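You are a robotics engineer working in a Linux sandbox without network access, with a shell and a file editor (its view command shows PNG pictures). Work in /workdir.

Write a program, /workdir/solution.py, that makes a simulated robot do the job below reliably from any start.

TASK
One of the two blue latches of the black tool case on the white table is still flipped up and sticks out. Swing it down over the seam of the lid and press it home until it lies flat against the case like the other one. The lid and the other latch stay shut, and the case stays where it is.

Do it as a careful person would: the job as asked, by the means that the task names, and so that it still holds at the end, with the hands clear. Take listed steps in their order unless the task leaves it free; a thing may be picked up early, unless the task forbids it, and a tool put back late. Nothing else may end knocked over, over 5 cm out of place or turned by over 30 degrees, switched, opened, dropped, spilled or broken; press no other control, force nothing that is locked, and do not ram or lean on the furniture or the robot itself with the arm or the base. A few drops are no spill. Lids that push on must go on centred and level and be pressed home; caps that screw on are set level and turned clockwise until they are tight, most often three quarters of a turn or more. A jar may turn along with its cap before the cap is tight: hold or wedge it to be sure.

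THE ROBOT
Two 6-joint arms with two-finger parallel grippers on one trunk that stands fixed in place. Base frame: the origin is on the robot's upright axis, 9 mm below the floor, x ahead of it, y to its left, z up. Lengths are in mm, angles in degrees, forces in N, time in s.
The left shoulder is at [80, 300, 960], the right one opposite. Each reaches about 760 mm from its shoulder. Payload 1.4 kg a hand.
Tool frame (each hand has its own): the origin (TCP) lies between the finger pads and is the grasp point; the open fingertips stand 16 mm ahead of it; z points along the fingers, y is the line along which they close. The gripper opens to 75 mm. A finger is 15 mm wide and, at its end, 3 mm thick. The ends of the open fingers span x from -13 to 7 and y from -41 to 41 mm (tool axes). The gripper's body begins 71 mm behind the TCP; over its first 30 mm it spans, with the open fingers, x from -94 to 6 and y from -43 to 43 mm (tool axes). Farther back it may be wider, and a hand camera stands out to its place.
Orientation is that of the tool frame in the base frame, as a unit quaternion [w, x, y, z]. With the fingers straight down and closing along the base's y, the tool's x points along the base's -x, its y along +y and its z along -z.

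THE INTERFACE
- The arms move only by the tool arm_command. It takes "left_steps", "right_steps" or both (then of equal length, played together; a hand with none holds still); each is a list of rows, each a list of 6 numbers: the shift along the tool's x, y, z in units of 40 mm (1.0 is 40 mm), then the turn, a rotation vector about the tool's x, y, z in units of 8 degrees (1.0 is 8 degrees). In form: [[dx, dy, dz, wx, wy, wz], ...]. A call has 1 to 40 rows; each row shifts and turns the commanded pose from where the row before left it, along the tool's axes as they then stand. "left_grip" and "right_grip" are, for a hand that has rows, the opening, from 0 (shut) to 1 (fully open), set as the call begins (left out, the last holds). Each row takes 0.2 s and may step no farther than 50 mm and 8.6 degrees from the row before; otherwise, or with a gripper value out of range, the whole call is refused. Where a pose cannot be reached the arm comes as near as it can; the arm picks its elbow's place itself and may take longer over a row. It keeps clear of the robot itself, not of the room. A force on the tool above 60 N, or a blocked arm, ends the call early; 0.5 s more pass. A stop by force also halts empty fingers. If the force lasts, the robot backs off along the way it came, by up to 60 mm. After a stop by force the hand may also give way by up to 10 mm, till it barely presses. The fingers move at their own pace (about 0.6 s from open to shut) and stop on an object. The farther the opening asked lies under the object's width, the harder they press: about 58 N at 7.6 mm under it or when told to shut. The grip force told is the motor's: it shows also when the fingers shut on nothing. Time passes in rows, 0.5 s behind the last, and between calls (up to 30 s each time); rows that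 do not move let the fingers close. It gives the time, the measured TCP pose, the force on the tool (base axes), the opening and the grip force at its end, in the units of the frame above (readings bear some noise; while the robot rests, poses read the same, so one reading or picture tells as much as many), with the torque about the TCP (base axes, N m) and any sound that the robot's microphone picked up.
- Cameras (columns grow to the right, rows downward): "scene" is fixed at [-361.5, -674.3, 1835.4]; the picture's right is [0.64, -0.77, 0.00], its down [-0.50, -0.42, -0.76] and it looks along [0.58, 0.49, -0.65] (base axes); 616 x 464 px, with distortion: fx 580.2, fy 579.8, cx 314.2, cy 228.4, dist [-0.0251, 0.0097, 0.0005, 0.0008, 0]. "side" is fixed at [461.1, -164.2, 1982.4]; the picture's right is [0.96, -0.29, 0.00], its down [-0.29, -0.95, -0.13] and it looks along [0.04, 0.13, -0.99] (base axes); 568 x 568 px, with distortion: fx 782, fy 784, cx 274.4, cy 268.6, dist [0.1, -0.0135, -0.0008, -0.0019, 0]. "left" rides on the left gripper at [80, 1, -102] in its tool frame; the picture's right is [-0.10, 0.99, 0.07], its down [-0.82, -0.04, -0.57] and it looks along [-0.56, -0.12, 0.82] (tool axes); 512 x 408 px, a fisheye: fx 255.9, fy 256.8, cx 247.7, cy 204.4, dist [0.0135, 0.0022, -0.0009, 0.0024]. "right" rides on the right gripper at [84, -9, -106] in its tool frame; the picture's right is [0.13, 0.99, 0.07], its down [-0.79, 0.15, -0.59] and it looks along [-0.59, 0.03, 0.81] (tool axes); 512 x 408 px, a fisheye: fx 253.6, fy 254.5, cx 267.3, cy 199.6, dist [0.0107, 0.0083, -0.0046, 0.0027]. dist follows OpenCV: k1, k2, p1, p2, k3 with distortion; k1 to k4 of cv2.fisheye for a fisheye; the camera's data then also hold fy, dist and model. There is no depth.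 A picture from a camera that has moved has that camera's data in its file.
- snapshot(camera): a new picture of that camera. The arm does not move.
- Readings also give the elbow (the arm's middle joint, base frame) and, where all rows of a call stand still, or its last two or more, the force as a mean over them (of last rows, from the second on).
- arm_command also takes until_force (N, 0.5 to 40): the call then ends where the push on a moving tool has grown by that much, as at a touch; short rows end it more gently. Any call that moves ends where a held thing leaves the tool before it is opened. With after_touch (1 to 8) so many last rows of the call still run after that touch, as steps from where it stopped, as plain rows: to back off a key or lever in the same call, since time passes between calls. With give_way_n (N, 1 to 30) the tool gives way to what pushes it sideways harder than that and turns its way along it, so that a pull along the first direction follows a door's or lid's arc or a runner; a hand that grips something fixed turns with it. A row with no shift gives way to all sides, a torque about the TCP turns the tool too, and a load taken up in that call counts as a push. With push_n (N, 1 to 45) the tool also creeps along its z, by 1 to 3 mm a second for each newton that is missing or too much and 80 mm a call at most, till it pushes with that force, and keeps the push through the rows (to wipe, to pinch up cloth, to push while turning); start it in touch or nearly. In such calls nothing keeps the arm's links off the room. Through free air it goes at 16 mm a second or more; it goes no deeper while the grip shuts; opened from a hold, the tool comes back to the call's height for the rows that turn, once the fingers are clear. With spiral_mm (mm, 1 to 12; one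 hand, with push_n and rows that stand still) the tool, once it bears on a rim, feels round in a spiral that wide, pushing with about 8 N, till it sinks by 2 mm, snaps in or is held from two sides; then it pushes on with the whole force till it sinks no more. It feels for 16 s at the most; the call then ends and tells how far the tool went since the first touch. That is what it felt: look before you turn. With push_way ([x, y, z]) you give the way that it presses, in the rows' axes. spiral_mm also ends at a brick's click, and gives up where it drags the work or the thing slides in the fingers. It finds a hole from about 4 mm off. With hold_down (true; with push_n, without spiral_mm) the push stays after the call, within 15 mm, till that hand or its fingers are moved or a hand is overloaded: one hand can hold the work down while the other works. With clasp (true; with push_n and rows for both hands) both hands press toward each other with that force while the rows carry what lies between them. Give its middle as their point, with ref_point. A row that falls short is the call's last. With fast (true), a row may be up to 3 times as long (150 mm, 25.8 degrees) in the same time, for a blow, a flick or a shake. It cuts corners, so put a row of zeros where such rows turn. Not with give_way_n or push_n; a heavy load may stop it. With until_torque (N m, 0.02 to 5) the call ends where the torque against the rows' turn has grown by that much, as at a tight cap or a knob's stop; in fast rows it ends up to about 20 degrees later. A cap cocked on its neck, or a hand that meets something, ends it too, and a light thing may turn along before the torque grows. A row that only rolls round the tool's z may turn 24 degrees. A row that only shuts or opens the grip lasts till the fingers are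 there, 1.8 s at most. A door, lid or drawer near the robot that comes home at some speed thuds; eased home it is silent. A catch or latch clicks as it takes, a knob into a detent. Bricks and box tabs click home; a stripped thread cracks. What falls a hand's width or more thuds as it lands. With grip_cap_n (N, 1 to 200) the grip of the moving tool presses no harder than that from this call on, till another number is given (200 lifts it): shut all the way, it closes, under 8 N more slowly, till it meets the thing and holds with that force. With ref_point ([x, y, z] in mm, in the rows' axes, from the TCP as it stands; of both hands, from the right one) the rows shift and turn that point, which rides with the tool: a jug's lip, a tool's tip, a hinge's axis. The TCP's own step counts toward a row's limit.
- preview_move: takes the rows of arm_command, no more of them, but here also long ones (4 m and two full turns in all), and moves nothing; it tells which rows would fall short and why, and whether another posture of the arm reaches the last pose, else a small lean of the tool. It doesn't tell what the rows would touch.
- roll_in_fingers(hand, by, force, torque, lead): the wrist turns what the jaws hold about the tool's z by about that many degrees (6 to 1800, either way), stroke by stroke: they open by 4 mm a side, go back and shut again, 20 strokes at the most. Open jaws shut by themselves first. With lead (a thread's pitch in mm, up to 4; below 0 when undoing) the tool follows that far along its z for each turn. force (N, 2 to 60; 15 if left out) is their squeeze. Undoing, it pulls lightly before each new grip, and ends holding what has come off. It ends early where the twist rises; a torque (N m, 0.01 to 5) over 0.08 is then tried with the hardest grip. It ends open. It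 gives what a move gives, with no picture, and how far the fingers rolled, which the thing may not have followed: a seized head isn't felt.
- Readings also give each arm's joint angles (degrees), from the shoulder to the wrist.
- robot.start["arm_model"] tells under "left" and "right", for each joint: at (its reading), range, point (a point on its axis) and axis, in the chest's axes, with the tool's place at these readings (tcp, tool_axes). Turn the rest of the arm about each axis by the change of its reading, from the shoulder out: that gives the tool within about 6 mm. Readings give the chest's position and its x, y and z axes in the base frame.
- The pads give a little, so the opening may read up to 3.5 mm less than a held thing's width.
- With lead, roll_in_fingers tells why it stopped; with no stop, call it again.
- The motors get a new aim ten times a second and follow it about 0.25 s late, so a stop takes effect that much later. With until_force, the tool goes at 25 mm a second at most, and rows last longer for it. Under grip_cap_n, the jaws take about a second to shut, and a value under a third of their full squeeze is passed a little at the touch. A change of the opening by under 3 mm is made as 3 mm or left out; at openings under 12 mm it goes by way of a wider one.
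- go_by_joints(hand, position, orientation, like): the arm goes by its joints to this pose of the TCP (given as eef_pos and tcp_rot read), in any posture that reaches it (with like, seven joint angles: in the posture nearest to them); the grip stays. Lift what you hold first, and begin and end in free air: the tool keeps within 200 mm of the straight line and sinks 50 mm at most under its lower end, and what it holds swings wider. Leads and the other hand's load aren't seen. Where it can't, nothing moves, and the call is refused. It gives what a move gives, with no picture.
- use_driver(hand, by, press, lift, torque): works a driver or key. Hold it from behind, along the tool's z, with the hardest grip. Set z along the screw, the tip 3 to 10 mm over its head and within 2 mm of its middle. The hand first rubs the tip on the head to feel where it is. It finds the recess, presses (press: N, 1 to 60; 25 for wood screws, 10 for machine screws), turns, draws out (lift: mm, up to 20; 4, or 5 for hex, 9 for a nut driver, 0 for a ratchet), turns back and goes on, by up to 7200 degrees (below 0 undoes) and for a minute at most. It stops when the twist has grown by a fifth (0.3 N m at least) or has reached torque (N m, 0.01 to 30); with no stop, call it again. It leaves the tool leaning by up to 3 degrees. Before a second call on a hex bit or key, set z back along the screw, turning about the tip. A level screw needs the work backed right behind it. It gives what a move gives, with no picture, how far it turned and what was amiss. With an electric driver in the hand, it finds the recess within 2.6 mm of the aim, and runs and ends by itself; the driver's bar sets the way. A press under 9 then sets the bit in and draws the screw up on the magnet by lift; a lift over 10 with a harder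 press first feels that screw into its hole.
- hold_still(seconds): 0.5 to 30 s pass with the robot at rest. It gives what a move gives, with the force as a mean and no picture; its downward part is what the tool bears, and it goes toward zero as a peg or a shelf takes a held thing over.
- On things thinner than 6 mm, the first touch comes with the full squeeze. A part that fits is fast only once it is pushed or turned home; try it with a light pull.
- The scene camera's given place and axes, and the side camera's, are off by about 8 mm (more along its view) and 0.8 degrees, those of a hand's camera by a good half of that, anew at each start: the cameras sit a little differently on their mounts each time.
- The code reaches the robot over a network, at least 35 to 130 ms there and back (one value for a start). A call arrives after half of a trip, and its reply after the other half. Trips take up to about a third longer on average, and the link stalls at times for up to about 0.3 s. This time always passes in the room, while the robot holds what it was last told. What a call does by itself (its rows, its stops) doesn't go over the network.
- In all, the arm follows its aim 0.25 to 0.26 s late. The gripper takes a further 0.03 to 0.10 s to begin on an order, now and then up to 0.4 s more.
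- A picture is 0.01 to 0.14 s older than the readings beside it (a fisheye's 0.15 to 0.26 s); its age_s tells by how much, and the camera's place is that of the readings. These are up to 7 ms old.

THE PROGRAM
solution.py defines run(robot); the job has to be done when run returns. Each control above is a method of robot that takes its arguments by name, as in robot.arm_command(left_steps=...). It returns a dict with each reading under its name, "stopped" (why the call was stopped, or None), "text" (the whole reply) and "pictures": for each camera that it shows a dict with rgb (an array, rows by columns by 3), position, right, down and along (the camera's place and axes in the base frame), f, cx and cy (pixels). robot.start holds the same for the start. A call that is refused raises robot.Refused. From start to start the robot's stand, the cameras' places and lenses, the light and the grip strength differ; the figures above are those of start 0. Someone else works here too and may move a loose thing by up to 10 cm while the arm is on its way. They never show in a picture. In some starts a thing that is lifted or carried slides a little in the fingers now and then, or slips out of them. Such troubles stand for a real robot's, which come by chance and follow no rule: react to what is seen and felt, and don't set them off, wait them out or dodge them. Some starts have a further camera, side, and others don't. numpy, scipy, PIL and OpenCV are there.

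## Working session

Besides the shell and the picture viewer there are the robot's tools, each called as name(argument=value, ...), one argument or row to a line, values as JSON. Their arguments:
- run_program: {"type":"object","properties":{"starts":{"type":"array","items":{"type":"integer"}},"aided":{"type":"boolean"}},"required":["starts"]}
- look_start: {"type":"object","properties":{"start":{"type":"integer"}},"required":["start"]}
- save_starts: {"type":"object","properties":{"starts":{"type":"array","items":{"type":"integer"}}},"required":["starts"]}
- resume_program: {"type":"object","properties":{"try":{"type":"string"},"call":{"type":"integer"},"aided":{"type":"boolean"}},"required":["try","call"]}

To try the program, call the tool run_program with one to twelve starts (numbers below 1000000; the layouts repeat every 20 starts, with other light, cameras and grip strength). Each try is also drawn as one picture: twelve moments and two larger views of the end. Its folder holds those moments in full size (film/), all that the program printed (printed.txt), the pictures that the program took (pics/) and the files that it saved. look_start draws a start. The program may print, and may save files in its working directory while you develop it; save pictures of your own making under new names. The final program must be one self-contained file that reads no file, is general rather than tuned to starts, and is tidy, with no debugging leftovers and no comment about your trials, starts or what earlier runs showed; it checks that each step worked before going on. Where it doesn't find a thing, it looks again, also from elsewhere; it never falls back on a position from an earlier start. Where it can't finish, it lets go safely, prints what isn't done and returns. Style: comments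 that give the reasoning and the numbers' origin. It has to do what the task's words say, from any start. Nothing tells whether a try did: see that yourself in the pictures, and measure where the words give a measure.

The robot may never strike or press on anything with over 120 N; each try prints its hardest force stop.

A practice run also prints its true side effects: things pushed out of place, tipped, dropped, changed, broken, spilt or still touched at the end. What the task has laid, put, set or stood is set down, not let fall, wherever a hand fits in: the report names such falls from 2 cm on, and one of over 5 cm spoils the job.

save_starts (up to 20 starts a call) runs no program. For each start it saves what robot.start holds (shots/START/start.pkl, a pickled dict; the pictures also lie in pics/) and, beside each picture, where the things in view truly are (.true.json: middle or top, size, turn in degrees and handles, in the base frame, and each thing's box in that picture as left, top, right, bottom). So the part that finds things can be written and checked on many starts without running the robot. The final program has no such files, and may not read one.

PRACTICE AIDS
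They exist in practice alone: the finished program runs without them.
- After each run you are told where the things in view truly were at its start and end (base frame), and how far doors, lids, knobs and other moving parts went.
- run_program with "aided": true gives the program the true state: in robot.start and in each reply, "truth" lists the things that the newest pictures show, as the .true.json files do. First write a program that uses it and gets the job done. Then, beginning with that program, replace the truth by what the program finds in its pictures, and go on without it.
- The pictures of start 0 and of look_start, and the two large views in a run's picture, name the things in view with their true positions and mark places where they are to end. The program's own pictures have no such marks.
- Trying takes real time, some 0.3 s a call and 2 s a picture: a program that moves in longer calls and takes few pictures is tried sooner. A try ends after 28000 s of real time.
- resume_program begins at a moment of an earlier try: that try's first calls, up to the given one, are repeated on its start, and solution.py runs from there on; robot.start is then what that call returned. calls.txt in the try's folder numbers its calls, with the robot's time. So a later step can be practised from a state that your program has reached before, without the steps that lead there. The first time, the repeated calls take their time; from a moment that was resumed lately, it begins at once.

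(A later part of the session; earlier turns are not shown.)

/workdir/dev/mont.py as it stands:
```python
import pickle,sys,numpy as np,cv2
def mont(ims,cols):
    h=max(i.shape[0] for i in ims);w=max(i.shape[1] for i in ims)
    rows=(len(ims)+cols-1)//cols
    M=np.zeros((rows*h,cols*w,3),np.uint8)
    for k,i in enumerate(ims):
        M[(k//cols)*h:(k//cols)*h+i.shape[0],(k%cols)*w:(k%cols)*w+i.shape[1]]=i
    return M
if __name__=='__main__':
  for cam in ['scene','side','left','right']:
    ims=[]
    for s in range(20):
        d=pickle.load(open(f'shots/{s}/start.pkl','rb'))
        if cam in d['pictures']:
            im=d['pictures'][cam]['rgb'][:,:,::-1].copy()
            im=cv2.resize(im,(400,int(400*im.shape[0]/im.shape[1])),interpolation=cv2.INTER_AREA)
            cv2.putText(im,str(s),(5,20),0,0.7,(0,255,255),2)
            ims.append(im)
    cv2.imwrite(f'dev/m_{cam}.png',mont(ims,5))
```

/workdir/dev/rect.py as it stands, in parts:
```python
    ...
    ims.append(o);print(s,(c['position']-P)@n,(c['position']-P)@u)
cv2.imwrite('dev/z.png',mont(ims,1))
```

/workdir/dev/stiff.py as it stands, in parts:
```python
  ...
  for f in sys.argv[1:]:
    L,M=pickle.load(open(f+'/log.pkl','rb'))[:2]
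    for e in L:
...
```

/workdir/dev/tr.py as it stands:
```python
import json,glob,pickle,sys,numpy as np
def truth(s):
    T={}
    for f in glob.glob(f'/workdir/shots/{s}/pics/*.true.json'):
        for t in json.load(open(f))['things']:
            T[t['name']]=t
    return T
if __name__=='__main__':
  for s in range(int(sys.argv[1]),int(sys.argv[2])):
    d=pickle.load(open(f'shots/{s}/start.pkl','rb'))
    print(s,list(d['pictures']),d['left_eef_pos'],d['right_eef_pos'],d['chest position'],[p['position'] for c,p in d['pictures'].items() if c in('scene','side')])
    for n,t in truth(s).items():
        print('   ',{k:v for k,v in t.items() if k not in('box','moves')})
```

run_program(
  starts=[2,3,12,13,0],
  aided=true,
)

```text
start 2: the program ran to its end; ended at 35 s after 36 calls; force stops 0; side effects: none; picture: runs/010_start2/film.png
truly, at the start (base frame, mm): tool case left latch middle [598.0, 78.0, 981.0], turned to 80.0 degrees (shut 0.0, open 80.0); tool case right latch middle [635.0, -160.0, 956.0], turned to -0.0 degrees (shut 0.0, open 80.0)
truly, at the end (base frame, mm): tool case left latch middle [631.0, 78.0, 956.0], turned to -0.0 degrees (shut 0.0, open 80.0); tool case right latch middle [618.0, -162.0, 956.0], turned to -0.0 degrees (shut 0.0, open 80.0); tool case lid middle [783.0, -50.0, 990.0], turned to -0.0 degrees (shut 0.0, open 60.0); tool case middle [762.0, -49.0, 933.0], turned -93.0 degrees
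truly, parts that move: tool case left latch turns from 0 (shut) to 80 (open) degrees: 80 at the start, -0 to 80 on the way, -0 at the end; tool case right latch turns from 0 (shut) to 80 (open) degrees: -0 at the start, -0 to -0 on the way, -0 at the end; tool case lid turns from 0 (shut) to 60 (open) degrees: -0 at the start, -0 to -0 on the way, -0 at the end
far L [149.1  80.7 102.9  29.8] [-3.2  1.9 -1.5] R [ 152.8 -127.1   89.6   33.8] [-3.1 -2.4  0.3] 41.0 tr [80.  0.  0.]
mid L [93.8 32.2 48.3 30.6] [-3.8  2.2 -1. ] R [  86.9 -105.3    3.3   34.7] [-6.4 -3.3 -0.8] 41.0 tr [80.  0.  0.]
near L [93.8 32.3 48.3 30.6] [-3.9  1.4 -0.9] R [ 56.  -93.9 -20.8  34.7] [-5.2 -2.3 -0.5] 41.0 tr [80.  0.  0.]
in L [93.8 32.3 48.3 30.6] [-2.8  2.  -1.1] R [ 29.8 -85.7 -40.5  34.6] [-8.7 -4.6  0.9] 41.0 tr [80.  0.  0.]
grip L [93.8 32.2 48.3 30.6] [-2.8  1.1 -2. ] R [ 28.9 -85.8 -40.4  34.3] [-6.8 -2.2  0.9] 13.7 tr [80.  0.  0.]
over L [38.1 -4.3 38.2 29.6] [-7.2  2.9 -2.2] R [ 29.  -85.7 -40.4  34.3] [-4.5 -1.7  0.9] 13.7 tr [80.  0.  1.]
down L [ 15.   -8.3 -26.1  29.9] [-10.7   3.3   1. ] R [ 28.4 -87.1 -40.3  34.2] [-4.3 -2.2  0.1] 13.7 tr [ 4.6  1.9 -1.1]
2 4 L [ 14.5  -7.9 -26.8  30.2] [ 1.7 -1.3  3.5] R [ 28.5 -86.3 -41.6  34.4] [1.8 1.2 3.2] 13.7 tr [ 4.6  1.9 -1.1]
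6 6 L [ 13.7  -6.8 -27.9  30.2] [-5.2 -0.7  4.8] R [ 30.  -84.3 -41.6  34.3] [9.  2.9 2.7] 13.7 tr [ 4.3  1.9 -1.1]
10 8 L [ 13.1  -5.4 -28.8  30.2] [-8.2 -1.2  7.2] R [ 30.9 -82.9 -42.   34.3] [8.9 0.5 2.5] 13.7 tr [ 3.9  1.9 -1.1]
14 9 L [ 11.7  -3.8 -29.1  30.1] [-13.2  -1.    7.9] R [ 32.  -82.6 -43.6  34.8] [ 8.1 -0.4  1.8] 13.7 tr [ 3.5  1.9 -1.1]
18 10 L [  8.   -1.4 -29.1  29.8] [-14.8  -1.4   9.5] R [ 33.8 -80.1 -44.2  35.1] [10.9  1.7  3.1] 13.7 tr [ 3.3  6.  -0.3]
   !! ['heard: click']
22 11 L [  1.7   0.2 -30.   29.3] [-20.2  -1.2   8.1] R [ 35.  -78.1 -44.2  35.4] [16.4  3.1  5. ] 13.7 tr [-0.   9.  -0.4]
unload L [  6.4  -7.5 -26.8  29.6] [-9.1  1.6 -0.9] R [ 29.9 -84.9 -39.9  34. ] [1.6 0.8 0. ] 13.7 tr [-0.   8.9 -1.4]
away L [148.   78.6  95.5  30.6] [ 2.2 -1.   0.7] R [ 133.1 -124.4   42.2   33.6] [ 7.   1.8 -0.8] 37.7 tr [-0.   8.9 -1.4]

start 3: the program ran to its end; ended at 32 s after 36 calls; force stops 0; side effects: none; picture: runs/010_start3/film.png
truly, at the start (base frame, mm): tool case left latch middle [567.0, -86.0, 965.0], turned to 80.0 degrees (shut 0.0, open 80.0); tool case right latch middle [563.0, -327.0, 940.0], turned to -0.0 degrees (shut 0.0, open 80.0)
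truly, at the end (base frame, mm): tool case left latch middle [591.0, -88.0, 940.0], turned to -0.0 degrees (shut 0.0, open 80.0); tool case right latch middle [563.0, -327.0, 940.0], turned to -0.0 degrees (shut 0.0, open 80.0); tool case lid middle [735.0, -226.0, 974.0], turned to -0.0 degrees (shut 0.0, open 60.0); tool case middle [714.0, -223.0, 916.0], turned -97.0 degrees
truly, parts that move: tool case left latch turns from 0 (shut) to 80 (open) degrees: 80 at the start, -0 to 80 on the way, -0 at the end; tool case right latch turns from 0 (shut) to 80 (open) degrees: -0 at the start, -0 to -0 on the way, -0 at the end; tool case lid turns from 0 (shut) to 60 (open) degrees: -0 at the start, -0 to -0 on the way, -0 at the end
far L [150.6  82.  103.9  29.8] [-1.7  1.2  0.7] R [ 151.6 -128.3   90.2   33.4] [ 1.1 -1.8  3. ] 41.0 tr [80.  0.  0.]
mid L [93.3 34.3 48.9 30.6] [-7.7  4.7 -2.3] R [  86.8 -106.9    6.5   34.3] [-5.4 -1.4 -0.1] 41.0 tr [80.  0.  0.]
near L [92.5 33.9 50.6 30.2] [-4.1  3.1 -0.9] R [ 52.8 -96.5 -20.6  34.2] [-1.  -0.5  0.4] 41.0 tr [80.  0.  0.]
in L [92.5 33.9 50.6 30.2] [-3.7  2.5  0.6] R [ 29.3 -87.6 -33.9  33.4] [-10.1  -2.    2.2] 41.0 tr [80.  0.  0.]
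grip L [92.5 33.9 50.6 30.2] [-3.6  2.7 -1.2] R [ 25.6 -87.1 -32.8  32.8] [-7.5 -1.9  3.1] 13.7 tr [80.   1.   0.1]
over L [36.7 -3.2 41.7 29.4] [-7.   6.  -2.1] R [ 25.6 -87.1 -32.7  32.8] [-7.1 -0.8  3. ] 13.7 tr [80.   1.   0.1]
down L [ 15.2  -7.1 -22.9  30.2] [-8.6  6.2  1.1] R [ 25.5 -87.1 -32.7  32.8] [-5.1 -1.7  2.4] 13.7 tr [4.6 1.  0.1]
2 4 L [ 15.7  -6.8 -24.   30.2] [ 3.7 -3.2  5.8] R [ 25.6 -88.2 -33.2  33. ] [ 0.1 -0.1  1.2] 13.7 tr [4.5 1.  0.1]
6 6 L [ 14.6  -5.3 -25.3  30.3] [-2.  -3.   7.4] R [ 26.5 -85.9 -33.6  32.9] [ 4.5 -0.1  2.6] 13.7 tr [4.2 1.  0.1]
10 8 L [ 14.3  -4.  -26.4  30.1] [-8.6  1.2  7.1] R [ 27.3 -85.1 -34.   33.1] [5.4 0.8 2.9] 13.7 tr [3.9 1.  0.1]
14 9 L [ 13.3  -2.4 -27.4  30.2] [-16.7   2.6   8. ] R [ 28.5 -84.4 -35.3  33.4] [10.8  0.6  1.7] 13.7 tr [3.6 1.  0.1]
18 10 L [ 11.4  -0.8 -28.2  30.7] [-18.9   5.    9.7] R [ 29.2 -83.3 -35.7  33.5] [15.5 -0.3  2.8] 13.7 tr [2.1 1.  0.1]
   !! ['heard: click']
22 11 L [  9.    0.6 -29.1  31. ] [-23.3   3.9  10.3] R [ 30.  -82.6 -36.1  33.7] [14.8  0.5  0.4] 13.7 tr [-0.   1.   0.1]
unload L [ 12.6  -8.6 -23.3  29.3] [-5.5  3.7  0.3] R [ 25.5 -87.6 -31.9  32.8] [-0.8 -0.1 -0.1] 13.7 tr [-0.   1.   0.1]
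away L [147.1  74.2  99.1  29.8] [ 2.8 -2.2  1.8] R [ 133.  -121.8   45.3   33.6] [-0.3  0.4  0.2] 37.6 tr [-0.   1.   0.1]

start 12: the program ran to its end; ended at 32 s after 35 calls; force stops 0; side effects: none; picture: runs/010_start12/film.png
truly, at the start (base frame, mm): tool case left latch middle [623.0, 8.0, 970.0], turned to 80.0 degrees (shut 0.0, open 80.0); tool case right latch middle [630.0, -233.0, 945.0], turned to -0.0 degrees (shut 0.0, open 80.0)
truly, at the end (base frame, mm): tool case left latch middle [648.0, 7.0, 945.0], turned to -0.0 degrees (shut 0.0, open 80.0); tool case right latch middle [629.0, -233.0, 945.0], turned to -0.0 degrees (shut 0.0, open 80.0); tool case lid middle [797.0, -125.0, 979.0], turned to -0.0 degrees (shut 0.0, open 60.0); tool case middle [776.0, -124.0, 921.0], turned -94.0 degrees
truly, parts that move: tool case left latch turns from 0 (shut) to 80 (open) degrees: 80 at the start, 0 to 80 on the way, -0 at the end; tool case right latch turns from 0 (shut) to 80 (open) degrees: -0 at the start, -0 to -0 on the way, -0 at the end; tool case lid turns from 0 (shut) to 60 (open) degrees: -0 at the start, -0 to -0 on the way, -0 at the end
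far L [150.4  83.  106.7  29.5] [-0.5  1.4  2.3] R [ 152.7 -129.8   90.2   33.4] [-1.5 -1.2  1.1] 41.0 tr [80.  0.  0.]
mid L [92.  32.7 50.6 30.3] [-8.2  3.2 -1.7] R [  83.6 -105.     6.    34.1] [-7.9 -2.2 -0.6] 41.0 tr [80.  0.  0.]
near L [91.6 32.4 50.5 30.3] [-4.4  3.2 -2.9] R [ 52.2 -95.9 -18.9  34.2] [-5.  -0.8  0.5] 41.0 tr [80.  0.  0.]
in L [91.6 32.4 50.5 30.3] [-5.2  2.8 -0.9] R [ 27.8 -88.5 -31.   33.4] [-10.4  -2.9   2.3] 40.7 tr [80.  0.  0.]
grip L [91.6 32.4 50.5 30.3] [-4.8  2.5 -0.7] R [ 26.7 -87.9 -31.8  32.9] [-4.7 -1.7  2.7] 13.2 tr [80.  0.  0.]
over L [36.  -3.2 41.6 29.2] [-8.3  4.8 -2.2] R [ 26.7 -87.9 -31.8  32.9] [-5.7 -2.   2.3] 13.2 tr [80.  0.  0.]
down L [ 13.4  -6.8 -24.3  29.9] [-10.9   4.3   0.6] R [ 26.7 -87.9 -31.8  32.9] [-4.2 -2.   2. ] 13.2 tr [4.6 0.  0. ]
2 4 L [ 13.5  -6.3 -25.5  30.1] [-7.7  3.1  2.2] R [ 27.2 -87.9 -32.4  32.9] [2.8 2.9 4. ] 13.2 tr [4.8 0.  0. ]
6 6 L [ 12.5  -4.8 -26.2  30. ] [-2.  -0.5  5.8] R [ 28.5 -84.9 -32.5  33. ] [5.8 0.5 3. ] 13.2 tr [4.4 0.  0. ]
10 8 L [ 11.7  -3.7 -27.2  30.1] [-11.2   0.6   7.2] R [ 29.5 -83.6 -33.3  33. ] [10.2  2.5  3.8] 13.2 tr [4. 0. 0.]
14 9 L [ 10.5  -2.5 -27.8  30.2] [-15.4   1.6   9.3] R [ 30.5 -82.4 -34.1  33.3] [11.9  0.8  2.8] 13.2 tr [3.4 0.  0. ]
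   !! ['heard: click']
18 10 L [  7.4  -1.5 -28.6  30. ] [-16.4   2.   10.1] R [ 31.5 -81.2 -35.   33.4] [ 9.5 -0.7  1.8] 13.2 tr [0.2 0.  0. ]
unload L [ 10.1  -7.9 -24.4  29.6] [-4.2  1.2 -0.6] R [ 27.1 -87.7 -31.1  32.4] [-4.8 -1.1 -1.5] 13.2 tr [0. 0. 0.]
away L [146.7  78.5 100.9  29.8] [ 8.1 -1.8  2.7] R [ 134.2 -123.2   42.3   33.7] [ 7.4  2.2 -0.2] 37.1 tr [-0.  0.  0.]

start 13: the program ran to its end; ended at 30 s after 34 calls; force stops 0; side effects: none; picture: runs/010_start13/film.png
truly, at the start (base frame, mm): tool case left latch middle [566.0, 51.0, 976.0], turned to 80.0 degrees (shut 0.0, open 80.0)
truly, at the end (base frame, mm): tool case left latch middle [590.0, 50.0, 952.0], turned to -0.0 degrees (shut 0.0, open 80.0); tool case right latch middle [585.0, -190.0, 952.0], turned to -0.0 degrees (shut 0.0, open 80.0); tool case lid middle [746.0, -73.0, 986.0], turned to -0.0 degrees (shut 0.0, open 60.0); tool case middle [725.0, -73.0, 928.0], turned -91.0 degrees
truly, parts that move: tool case left latch turns from 0 (shut) to 80 (open) degrees: 80 at the start, -0 to 80 on the way, -0 at the end; tool case right latch turns from 0 (shut) to 80 (open) degrees: -0 at the start, -0 to -0 on the way, -0 at the end; tool case lid turns from 0 (shut) to 60 (open) degrees: -0 at the start, -0 to -0 on the way, -0 at the end
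far L [150.2  80.8 100.   30.5] [3.  0.3 3.1] R [ 153.6 -129.1   83.7   34.1] [-3.9 -3.8 -2.2] 41.0 tr [80.  0.  0.]
mid L [92.9 32.7 48.4 30.6] [-3.8  2.1 -0.9] R [  87.  -105.5    2.7   34.7] [-3.4 -2.4  1.1] 41.0 tr [80.  0.  0.]
near L [93.  32.6 48.3 30.6] [-3.7  2.2 -1.1] R [ 55.  -93.4 -23.2  34.7] [-5.  -1.9  0.6] 41.0 tr [80.  0.  0.]
in L [93.  32.6 48.3 30.6] [-3.5  2.2 -1.5] R [ 30.3 -86.1 -43.2  34.7] [-4.8 -1.7  0.4] 41.0 tr [80.  0.  0.]
grip L [93.  32.6 48.3 30.6] [-3.4  2.6 -1.5] R [ 30.4 -86.2 -43.4  34.8] [-4.5 -1.3  1.7] 13.5 tr [80.  0. -1.]
over L [38.8 -3.  34.4 30.4] [-7.2  3.6 -2.1] R [ 30.4 -86.2 -43.4  34.8] [-4.6  0.5  0.9] 13.5 tr [80.  0. -1.]
down L [ 11.1  -8.4 -29.4  29.7] [-8.1  3.2 -0.4] R [ 30.4 -86.2 -43.4  34.7] [-3.  -1.4  1.6] 13.5 tr [ 5.  0. -1.]
2 4 L [ 13.1  -3.3 -39.2  31.7] [-2.4 -0.3  1.1] R [ 31.1 -86.7 -43.9  34.9] [6.7 3.9 2.5] 13.5 tr [ 4.8  0.  -1. ]
6 6 L [ 11.6  -2.3 -40.5  30.8] [-6.1 -0.3  7.8] R [ 33.2 -83.7 -44.7  35. ] [3.5 1.5 2.3] 13.5 tr [ 3.7  0.  -1. ]
10 8 L [ 10.8  -1.4 -41.   30.4] [-10.5   0.7   7.7] R [ 33.8 -83.3 -45.2  35.1] [7.8 0.3 3. ] 13.5 tr [ 3.2  0.  -1. ]
   !! ['heard: click']
14 9 L [  7.6  -0.5 -41.9  30. ] [-15.4   2.2   6.9] R [ 35.  -82.6 -46.   35.2] [11.8  0.8  3.2] 13.5 tr [-0.  0. -1.]
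unload L [ 10.2  -5.3 -39.4  29.7] [-0.3 -0.4  0.3] R [ 31.2 -85.3 -43.   34.4] [-3.2 -1.4  0.1] 13.5 tr [-0.  0. -1.]
away L [149.3  76.8  92.4  30.7] [-1.3  0.3 -3.1] R [ 134.3 -120.    45.3   33.5] [ 5.8  1.2 -0.4] 37.5 tr [-0.  0. -1.]

start 0: the program ran to its end; ended at 28 s after 33 calls; force stops 0; side effects: none; picture: runs/010_start0/film.png
truly, at the start (base frame, mm): tool case left latch middle [608.0, -82.0, 982.0], turned to 80.0 degrees (shut 0.0, open 80.0); tool case right latch middle [604.0, -323.0, 957.0], turned to -0.0 degrees (shut 0.0, open 80.0)
truly, at the end (base frame, mm): tool case left latch middle [633.0, -86.0, 957.0], turned to -0.0 degrees (shut 0.0, open 80.0); tool case right latch middle [604.0, -324.0, 957.0], turned to -0.0 degrees (shut 0.0, open 80.0); tool case lid middle [776.0, -224.0, 991.0], turned to -0.0 degrees (shut 0.0, open 60.0); tool case middle [756.0, -222.0, 934.0], turned -97.0 degrees
truly, parts that move: tool case left latch turns from 0 (shut) to 80 (open) degrees: 80 at the start, -0 to 80 on the way, -0 at the end; tool case right latch turns from 0 (shut) to 80 (open) degrees: -0 at the start, -0 to -0 on the way, -0 at the end; tool case lid turns from 0 (shut) to 60 (open) degrees: -0 at the start, -0 to -0 on the way, -0 at the end
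far L [152.1  83.  104.6  29.9] [-1.7  1.5  0.2] R [ 151.4 -129.1   91.2   33.4] [ 0.  -2.4  2.1] 41.0 tr [80.  0.  0.]
mid L [92.6 32.5 48.9 30.5] [-8.2  5.6 -2.6] R [  85.  -108.9    3.4   34.6] [-7.8 -0.4 -1.3] 41.0 tr [80.  0.  0.]
near L [92.7 32.6 49.  30.5] [-5.2  3.6 -1.8] R [ 52.3 -97.6 -21.7  34.6] [-5.3 -1.7 -0.1] 41.0 tr [80.  0.  0.]
in L [92.7 32.6 49.  30.5] [-4.7  3.  -0.7] R [ 27.8 -89.8 -43.7  34.5] [-4.9 -0.8  0. ] 41.0 tr [80.  0.  0.]
grip L [92.7 32.6 49.  30.5] [-3.5  3.8 -2. ] R [ 28.3 -89.8 -45.   35. ] [-3.4  0.   0. ] 13.6 tr [80.  0.  0.]
over L [35.4 -3.5 40.8 29.4] [-10.    6.9  -3.5] R [ 28.3 -89.8 -45.   35. ] [-3.7 -0.7 -0.8] 13.6 tr [80.  0.  0.]
down L [ 10.7  -8.9 -27.2  29.6] [-10.8   4.6  -1. ] R [ 28.3 -89.8 -45.   35. ] [-3.7 -0.4  0.1] 13.6 tr [21.5  0.   0. ]
2 4 L [ 11.4   0.4 -37.5  31.8] [ 0.5 -1.2  2.8] R [ 28.6 -90.3 -46.1  35.3] [-0.8  0.   1.8] 13.6 tr [15.8  0.   0. ]
6 6 L [  5.1   5.1 -45.   30.9] [-3.7  0.9  5.4] R [ 29.5 -89.5 -46.6  35.4] [ 1.1 -0.5  2. ] 13.6 tr [2. 0. 0.]
   !! ['heard: click']
10 8 L [  2.4   5.7 -46.2  30.7] [-14.    4.2   8.3] R [ 29.9 -89.6 -47.1  35.5] [ 7.3 -0.3  1.8] 13.6 tr [-0.   0.1 -1. ]
unload L [  2.8  -3.1 -36.6  29.4] [ 3.2 -2.2  1.8] R [ 27.2 -92.5 -44.9  34.9] [-2.2  1.  -0.7] 13.6 tr [-0.   1.1 -0.9]
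away L [145.6  78.4 101.8  29.7] [ 5.8 -5.3  3.2] R [ 132.8 -121.4   46.    33.6] [ 4.8  0.5 -0.5] 37.6 tr [-0.   1.1 -0.9]
```

View /workdir/runs/010_start2/film.png

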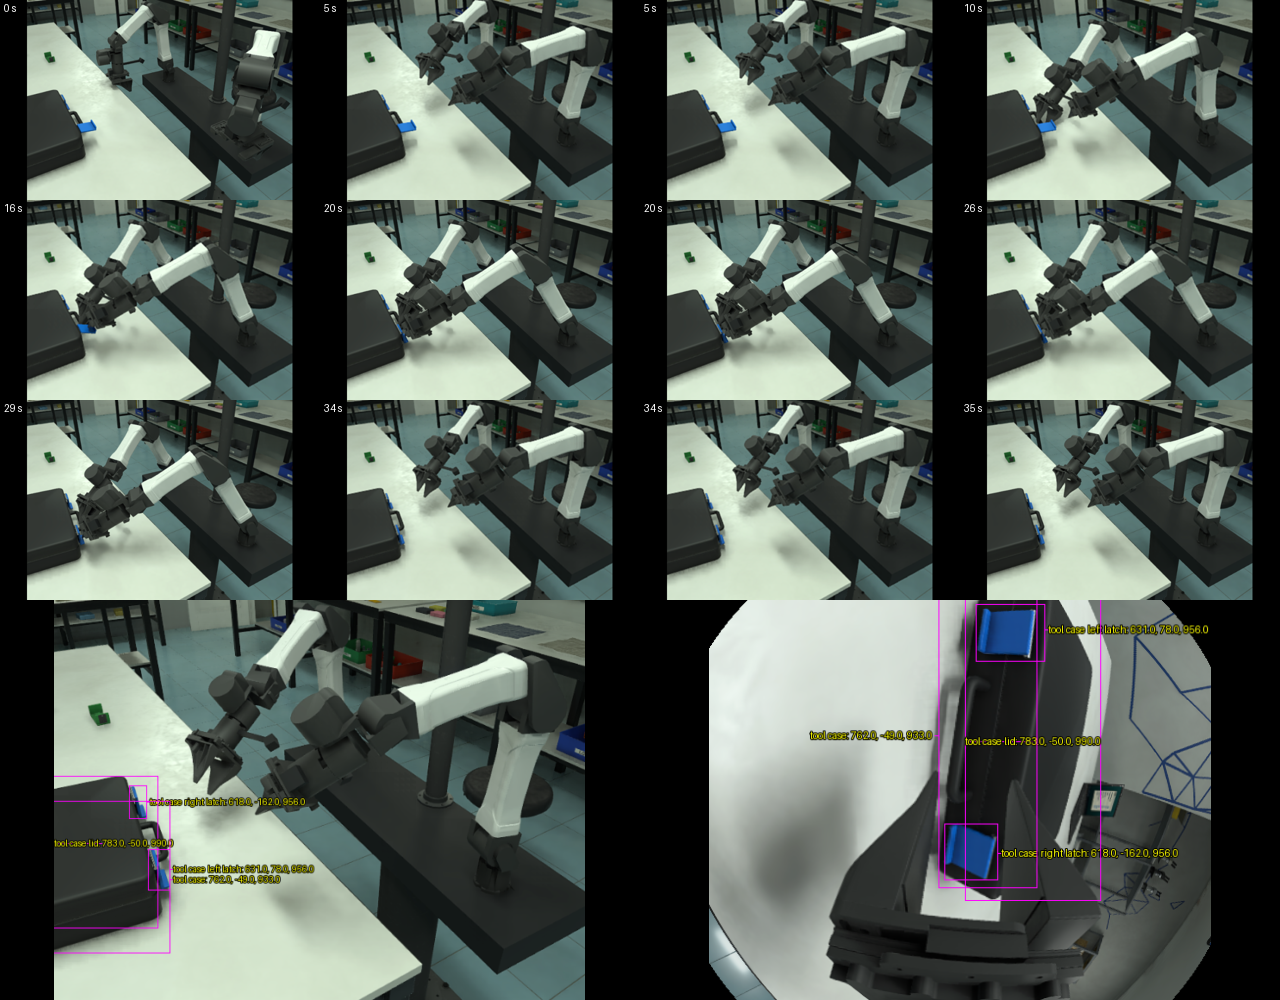

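```bash
cd /workdir; cat > dev/show.py <<'EOF'
import sys,pickle,cv2,numpy as np
sys.path.insert(0,'dev')
from mont import mont
L,st,S=pickle.load(open(sys.argv[1]+'/log.pkl','rb'))
ims=[]
for tag,c,r,last in S:
    if len(sys.argv)>2 and c not in sys.argv[2]: continue
    im=r['pictures'][c]['rgb'][:,:,::-1].copy()
    if im.shape[1]>520: im=cv2.resize(im,(512,int(512*im.shape[0]/im.shape[1])))
    cv2.putText(im,tag+' '+c,(5,20),0,.7,(0,255,255),2);ims.append(im)
cv2.imwrite('dev/z.png',mont(ims,4))
EOF
python dev/show.py runs/010_start2
```

```text
(no output)
```

View /workdir/dev/z.png

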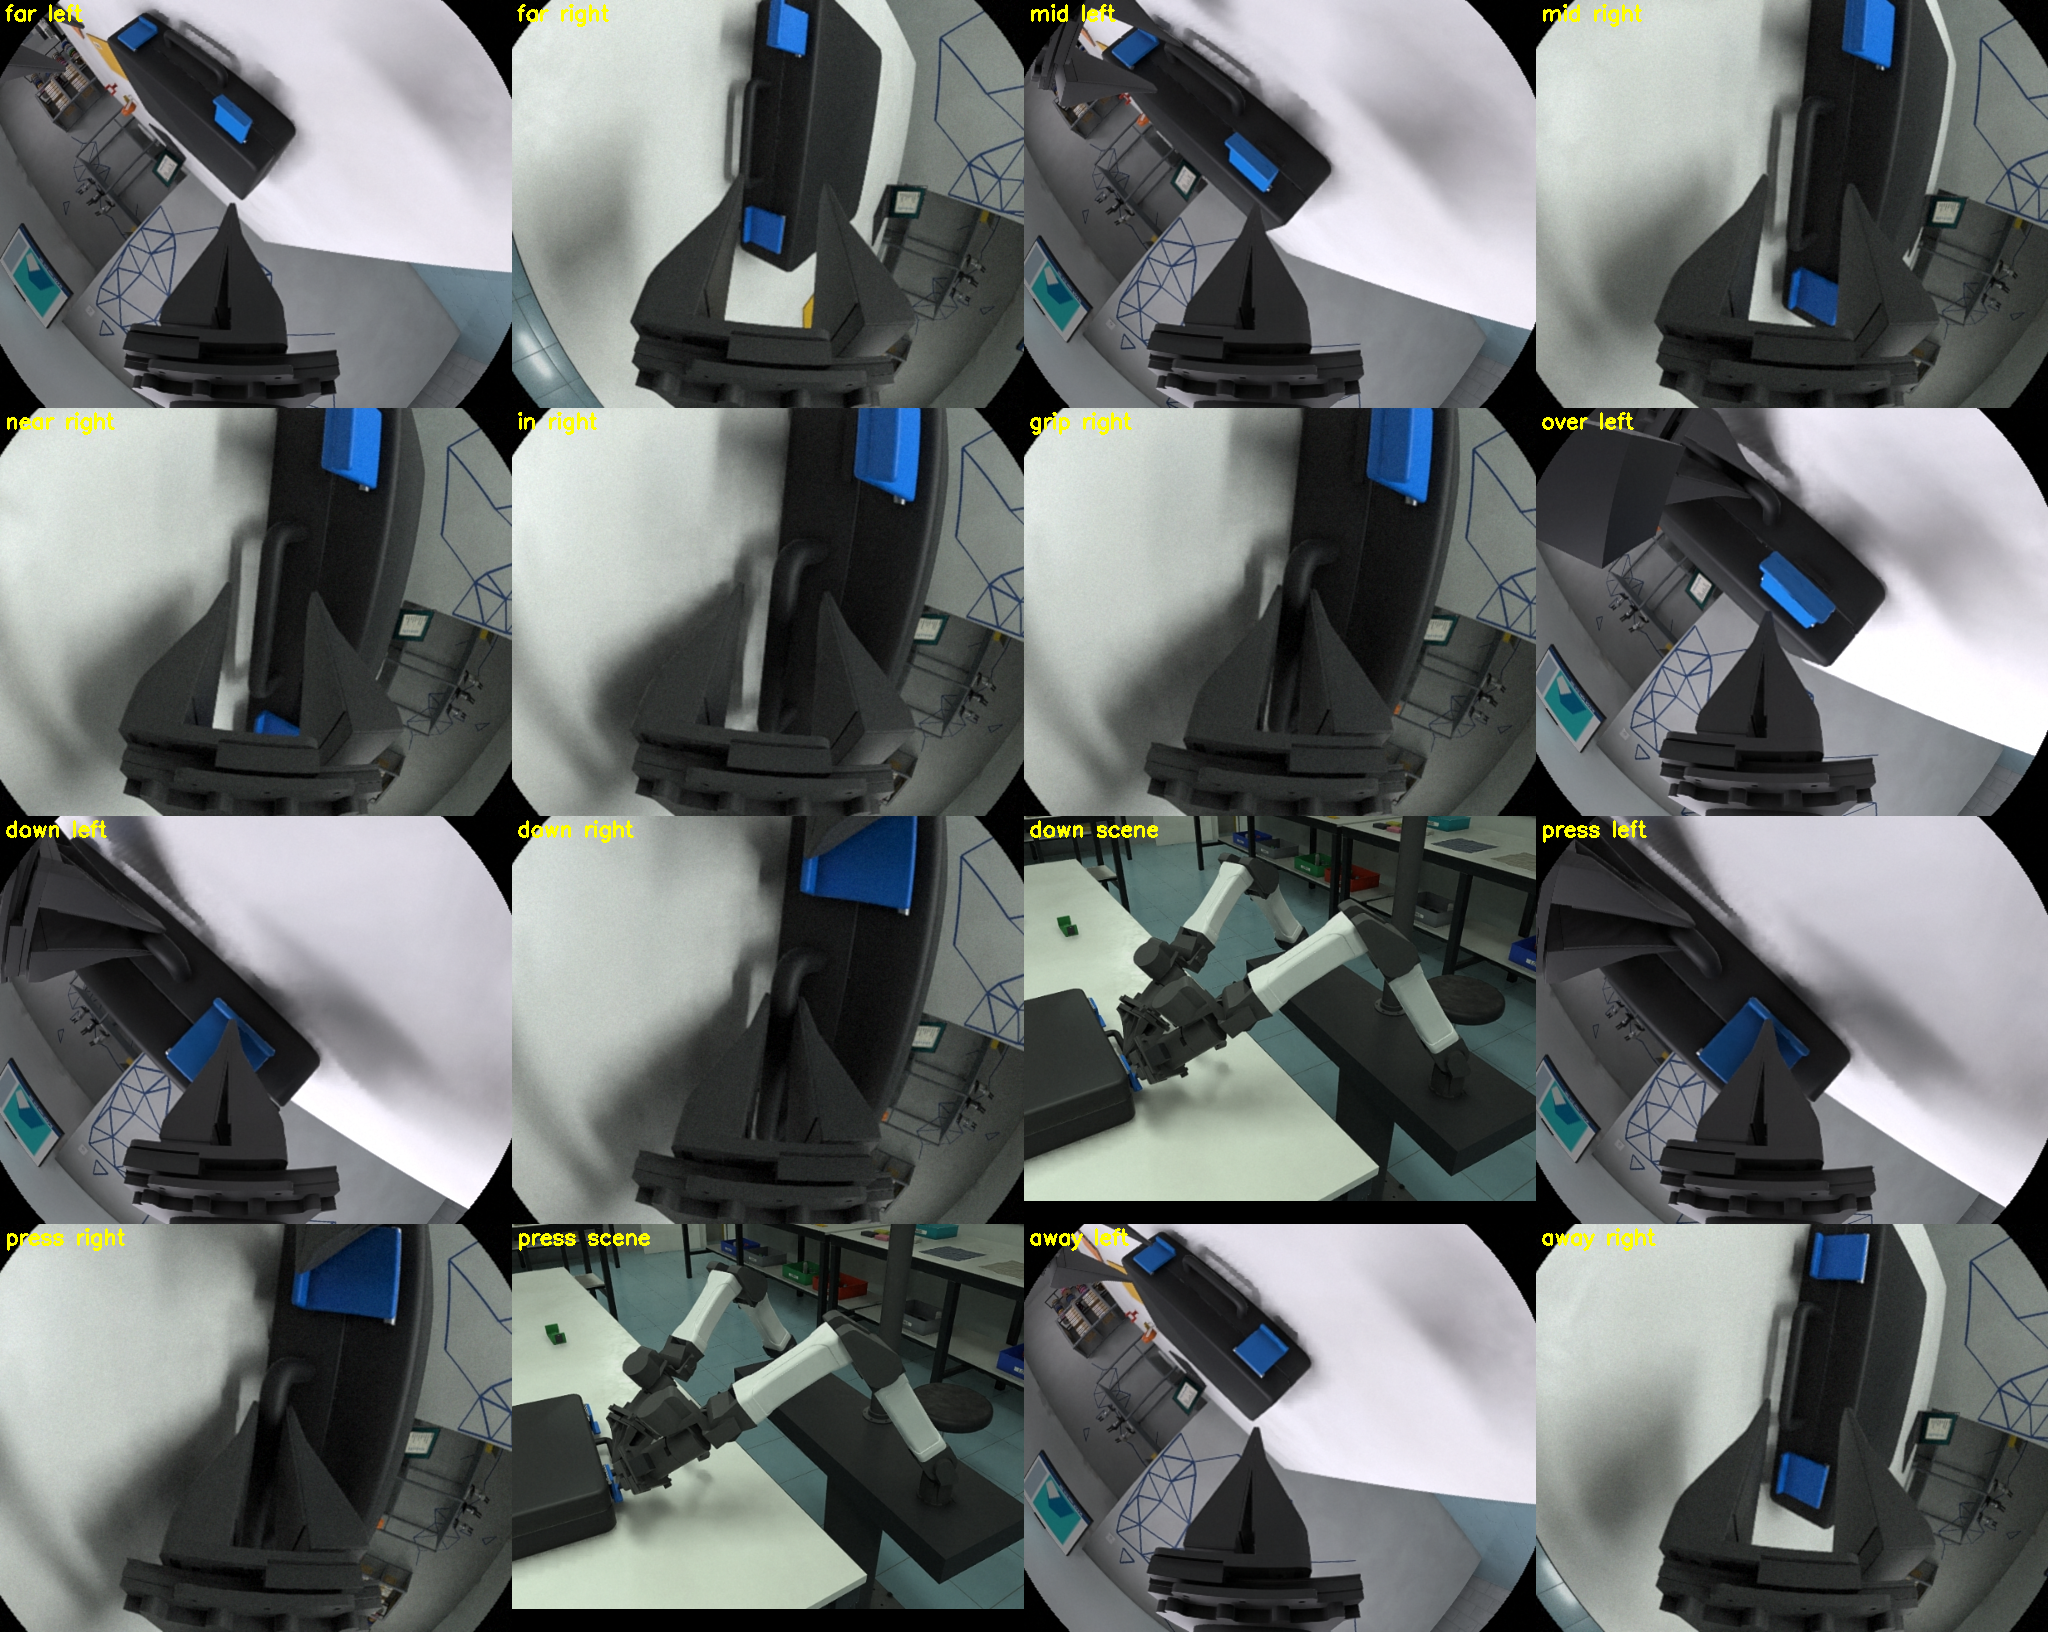

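View /workdir/dev/m_side.png

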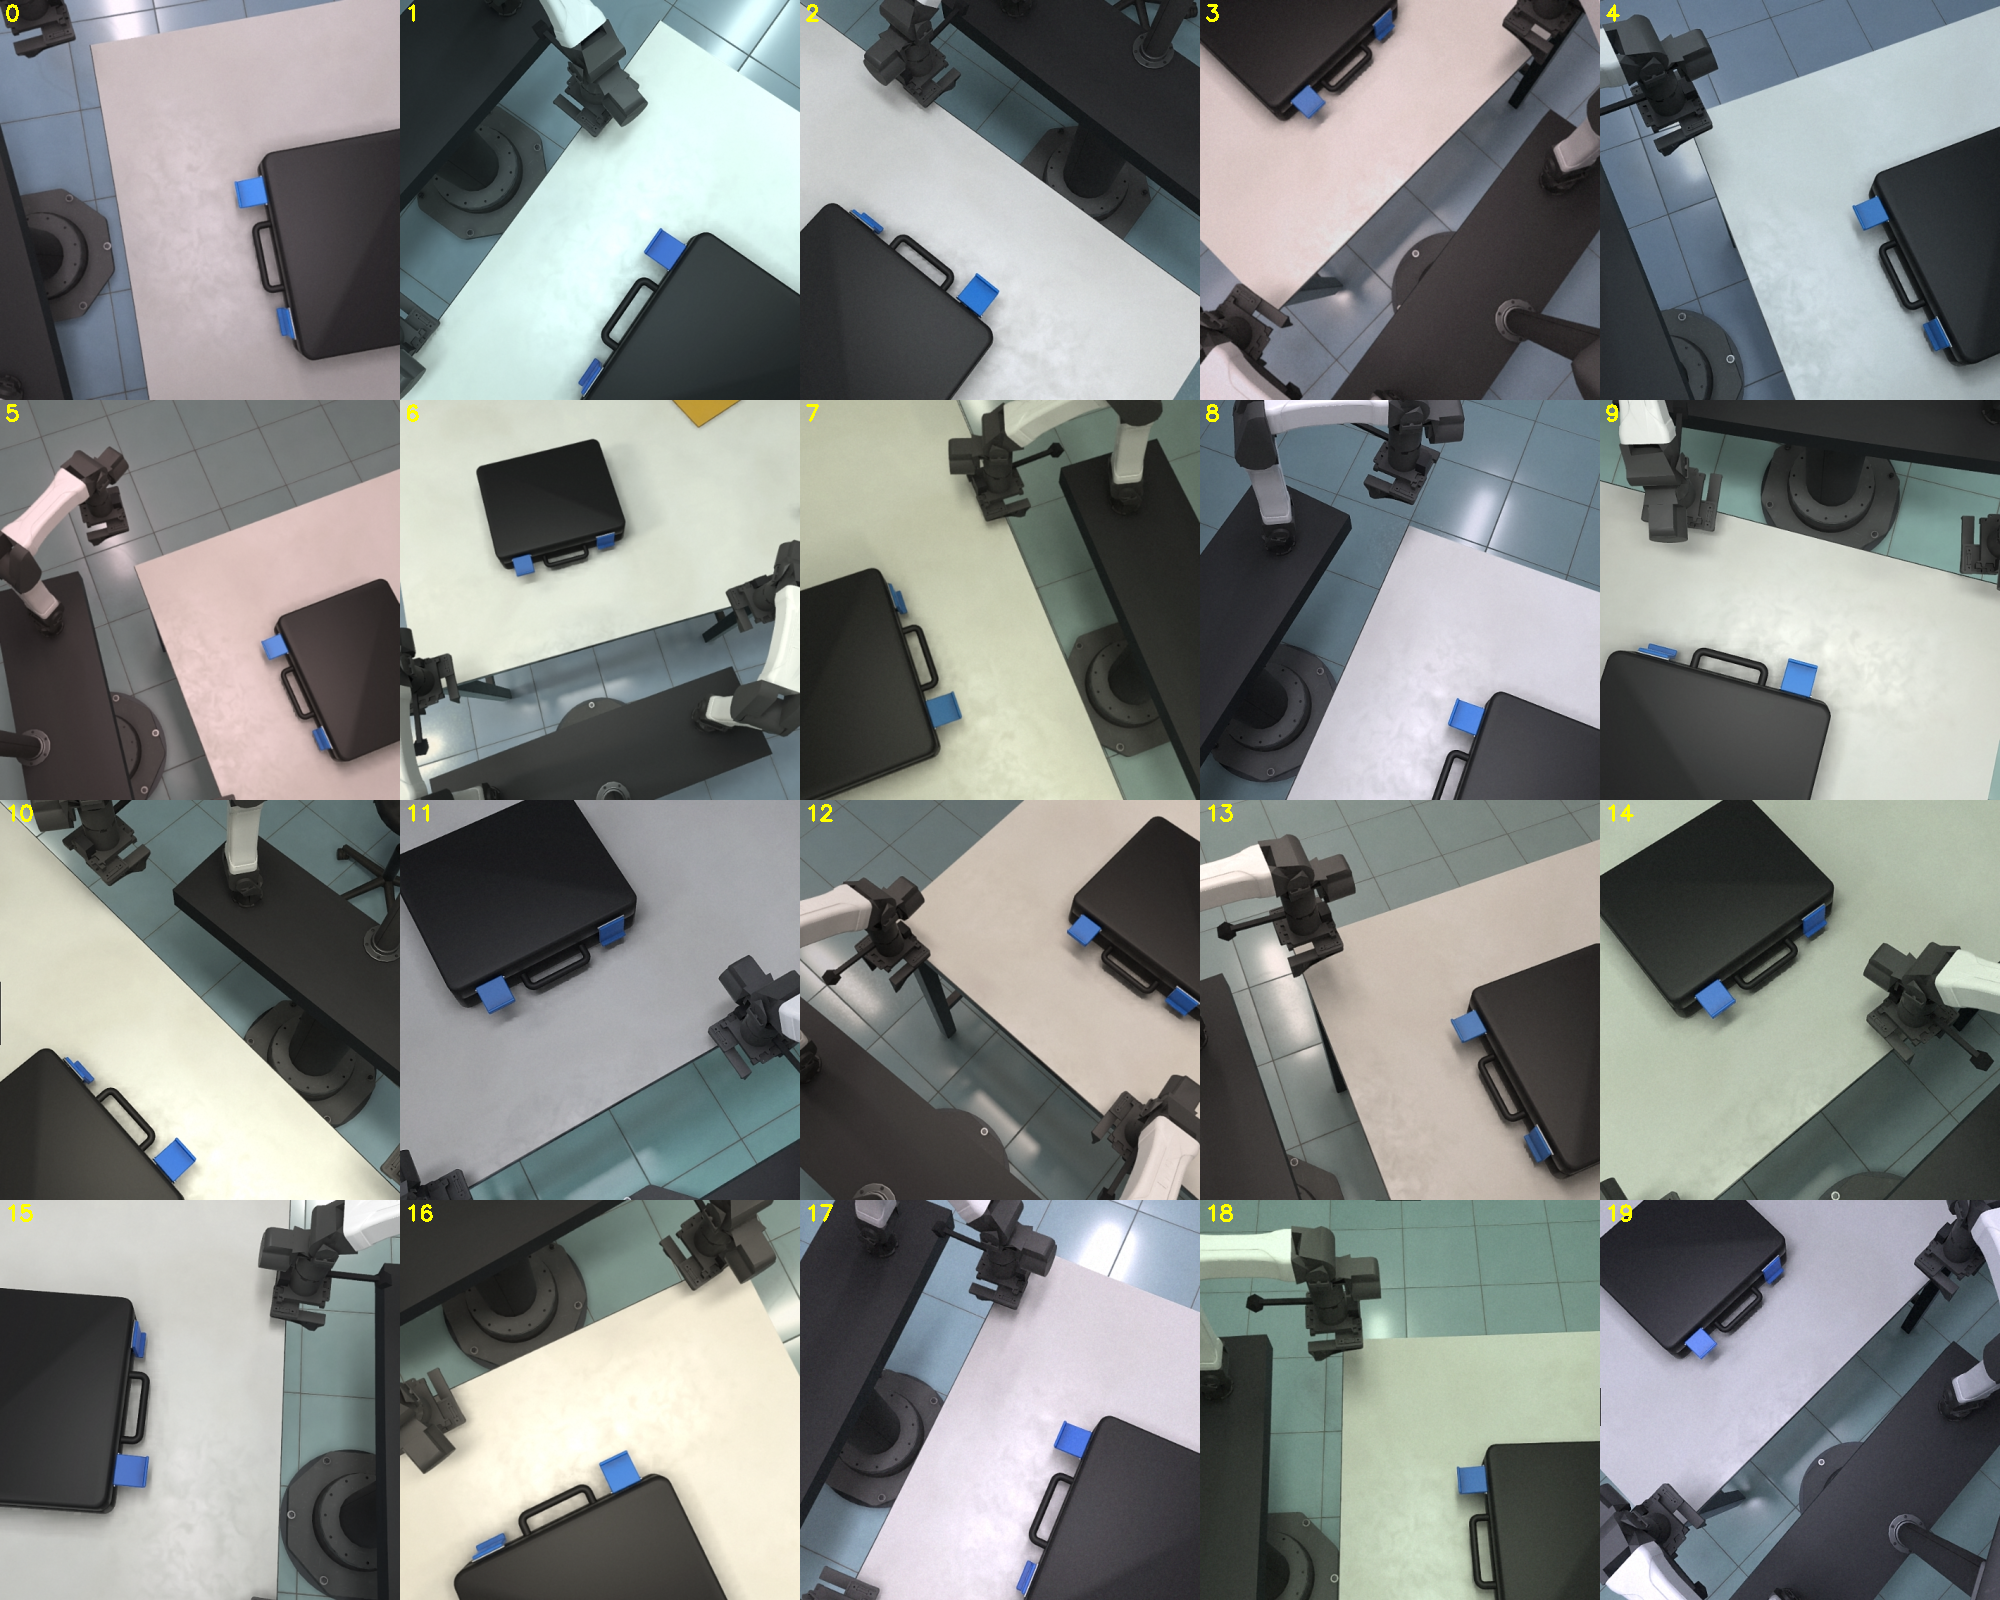

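```bash
cd /workdir; python - <<'EOF'
import sys; sys.path.insert(0,'dev')
from tr import *
for s in range(20):
    d=pickle.load(open(f'shots/{s}/start.pkl','rb'))
    T=truth(s);t=T['tool case left latch']
    print(s,d['left_eef_pos'],d['right_eef_pos'],d['left_tcp_rot'],t['pivot'],t['axis'],[k for k in T if 'latch' not in k])
EOF
```

```text
0 [305.1, 300.5, 1033.4] [237.3, -460.3, 1033.5] [0.0, 0.002, 1.0, 0.0] [635.0, -85.0, 984.0] [0.11, 0.99, 0.0] []
1 [299.3, 245.6, 884.9] [306.3, -298.3, 884.4] [0.003, 0.001, 1.0, 0.003] [634.0, 107.0, 980.0] [-0.07, 1.0, 0.0] []
2 [239.1, 461.9, 1034.3] [305.8, -302.2, 884.5] [0.006, -0.001, 1.0, 0.001] [625.0, 79.0, 983.0] [-0.05, 1.0, 0.0] []
3 [308.0, 302.4, 1033.4] [237.2, -463.7, 1034.7] [0.007, 0.0, 1.0, 0.002] [593.0, -89.0, 966.0] [0.11, 0.99, 0.0] []
4 [303.2, 300.5, 1032.3] [237.8, -460.7, 1033.6] [-0.006, 0.0, 1.0, -0.003] [623.0, 17.0, 968.0] [0.06, 1.0, 0.0] []
5 [237.8, 461.6, 1034.2] [306.3, -299.9, 884.6] [0.003, -0.002, 1.0, 0.002] [623.0, 57.0, 968.0] [-0.09, 1.0, 0.0] []
6 [306.4, 300.6, 1032.9] [236.1, -462.6, 1034.3] [0.002, 0.003, 1.0, 0.003] [624.0, 26.0, 974.0] [0.06, 1.0, 0.0] []
7 [237.0, 461.8, 1034.2] [292.3, -375.6, 883.8] [0.001, -0.003, 1.0, 0.002] [599.0, 38.0, 976.0] [-0.03, 1.0, 0.0] []
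8 [237.4, 463.6, 1034.5] [305.7, -297.8, 884.4] [0.001, -0.003, 1.0, 0.006] [614.0, 126.0, 970.0] [-0.1, 0.99, 0.0] []
9 [305.3, 301.8, 884.6] [300.8, -243.8, 884.5] [0.002, 0.002, 1.0, 0.003] [646.0, 2.0, 966.0] [0.1, 0.99, 0.0] []
10 [305.7, 299.6, 1033.6] [236.5, -462.8, 1034.7] [0.003, 0.005, 1.0, 0.003] [611.0, -6.0, 971.0] [0.07, 1.0, 0.0] []
11 [302.5, 298.1, 887.0] [306.5, -301.5, 884.2] [-0.006, 0.004, 1.0, -0.003] [642.0, 62.0, 979.0] [-0.01, 1.0, 0.0] []
12 [306.6, 300.0, 886.1] [307.7, -297.4, 885.0] [0.003, 0.005, 1.0, 0.004] [650.0, 6.0, 971.0] [0.07, 1.0, 0.0] []
13 [305.3, 300.0, 1032.7] [237.6, -461.0, 1033.2] [0.0, 0.005, 1.0, 0.004] [593.0, 51.0, 978.0] [0.02, 1.0, 0.0] []
14 [306.2, 298.3, 885.0] [300.4, -246.2, 884.3] [0.002, 0.004, 1.0, -0.003] [615.0, -12.0, 965.0] [0.04, 1.0, 0.0] []
15 [306.5, 298.1, 885.5] [303.4, -302.0, 884.7] [0.003, 0.004, 1.0, -0.003] [630.0, 61.0, 969.0] [-0.02, 1.0, 0.0] []
16 [306.5, 299.0, 890.1] [305.5, -246.5, 887.6] [0.003, 0.002, 1.0, -0.004] [626.0, -16.0, 966.0] [0.08, 1.0, 0.0] []
17 [305.4, 299.1, 884.8] [291.7, -377.4, 884.1] [0.0, 0.004, 1.0, 0.0] [609.0, 37.0, 968.0] [0.02, 1.0, 0.0] []
18 [305.3, 297.5, 1032.9] [236.1, -462.4, 1033.8] [0.0, 0.006, 1.0, -0.004] [604.0, 6.0, 978.0] [0.04, 1.0, 0.0] []
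19 [306.1, 298.1, 1033.5] [237.2, -461.9, 1034.0] [0.003, 0.005, 1.0, -0.004] [606.0, -7.0, 975.0] [0.06, 1.0, 0.0] []
```

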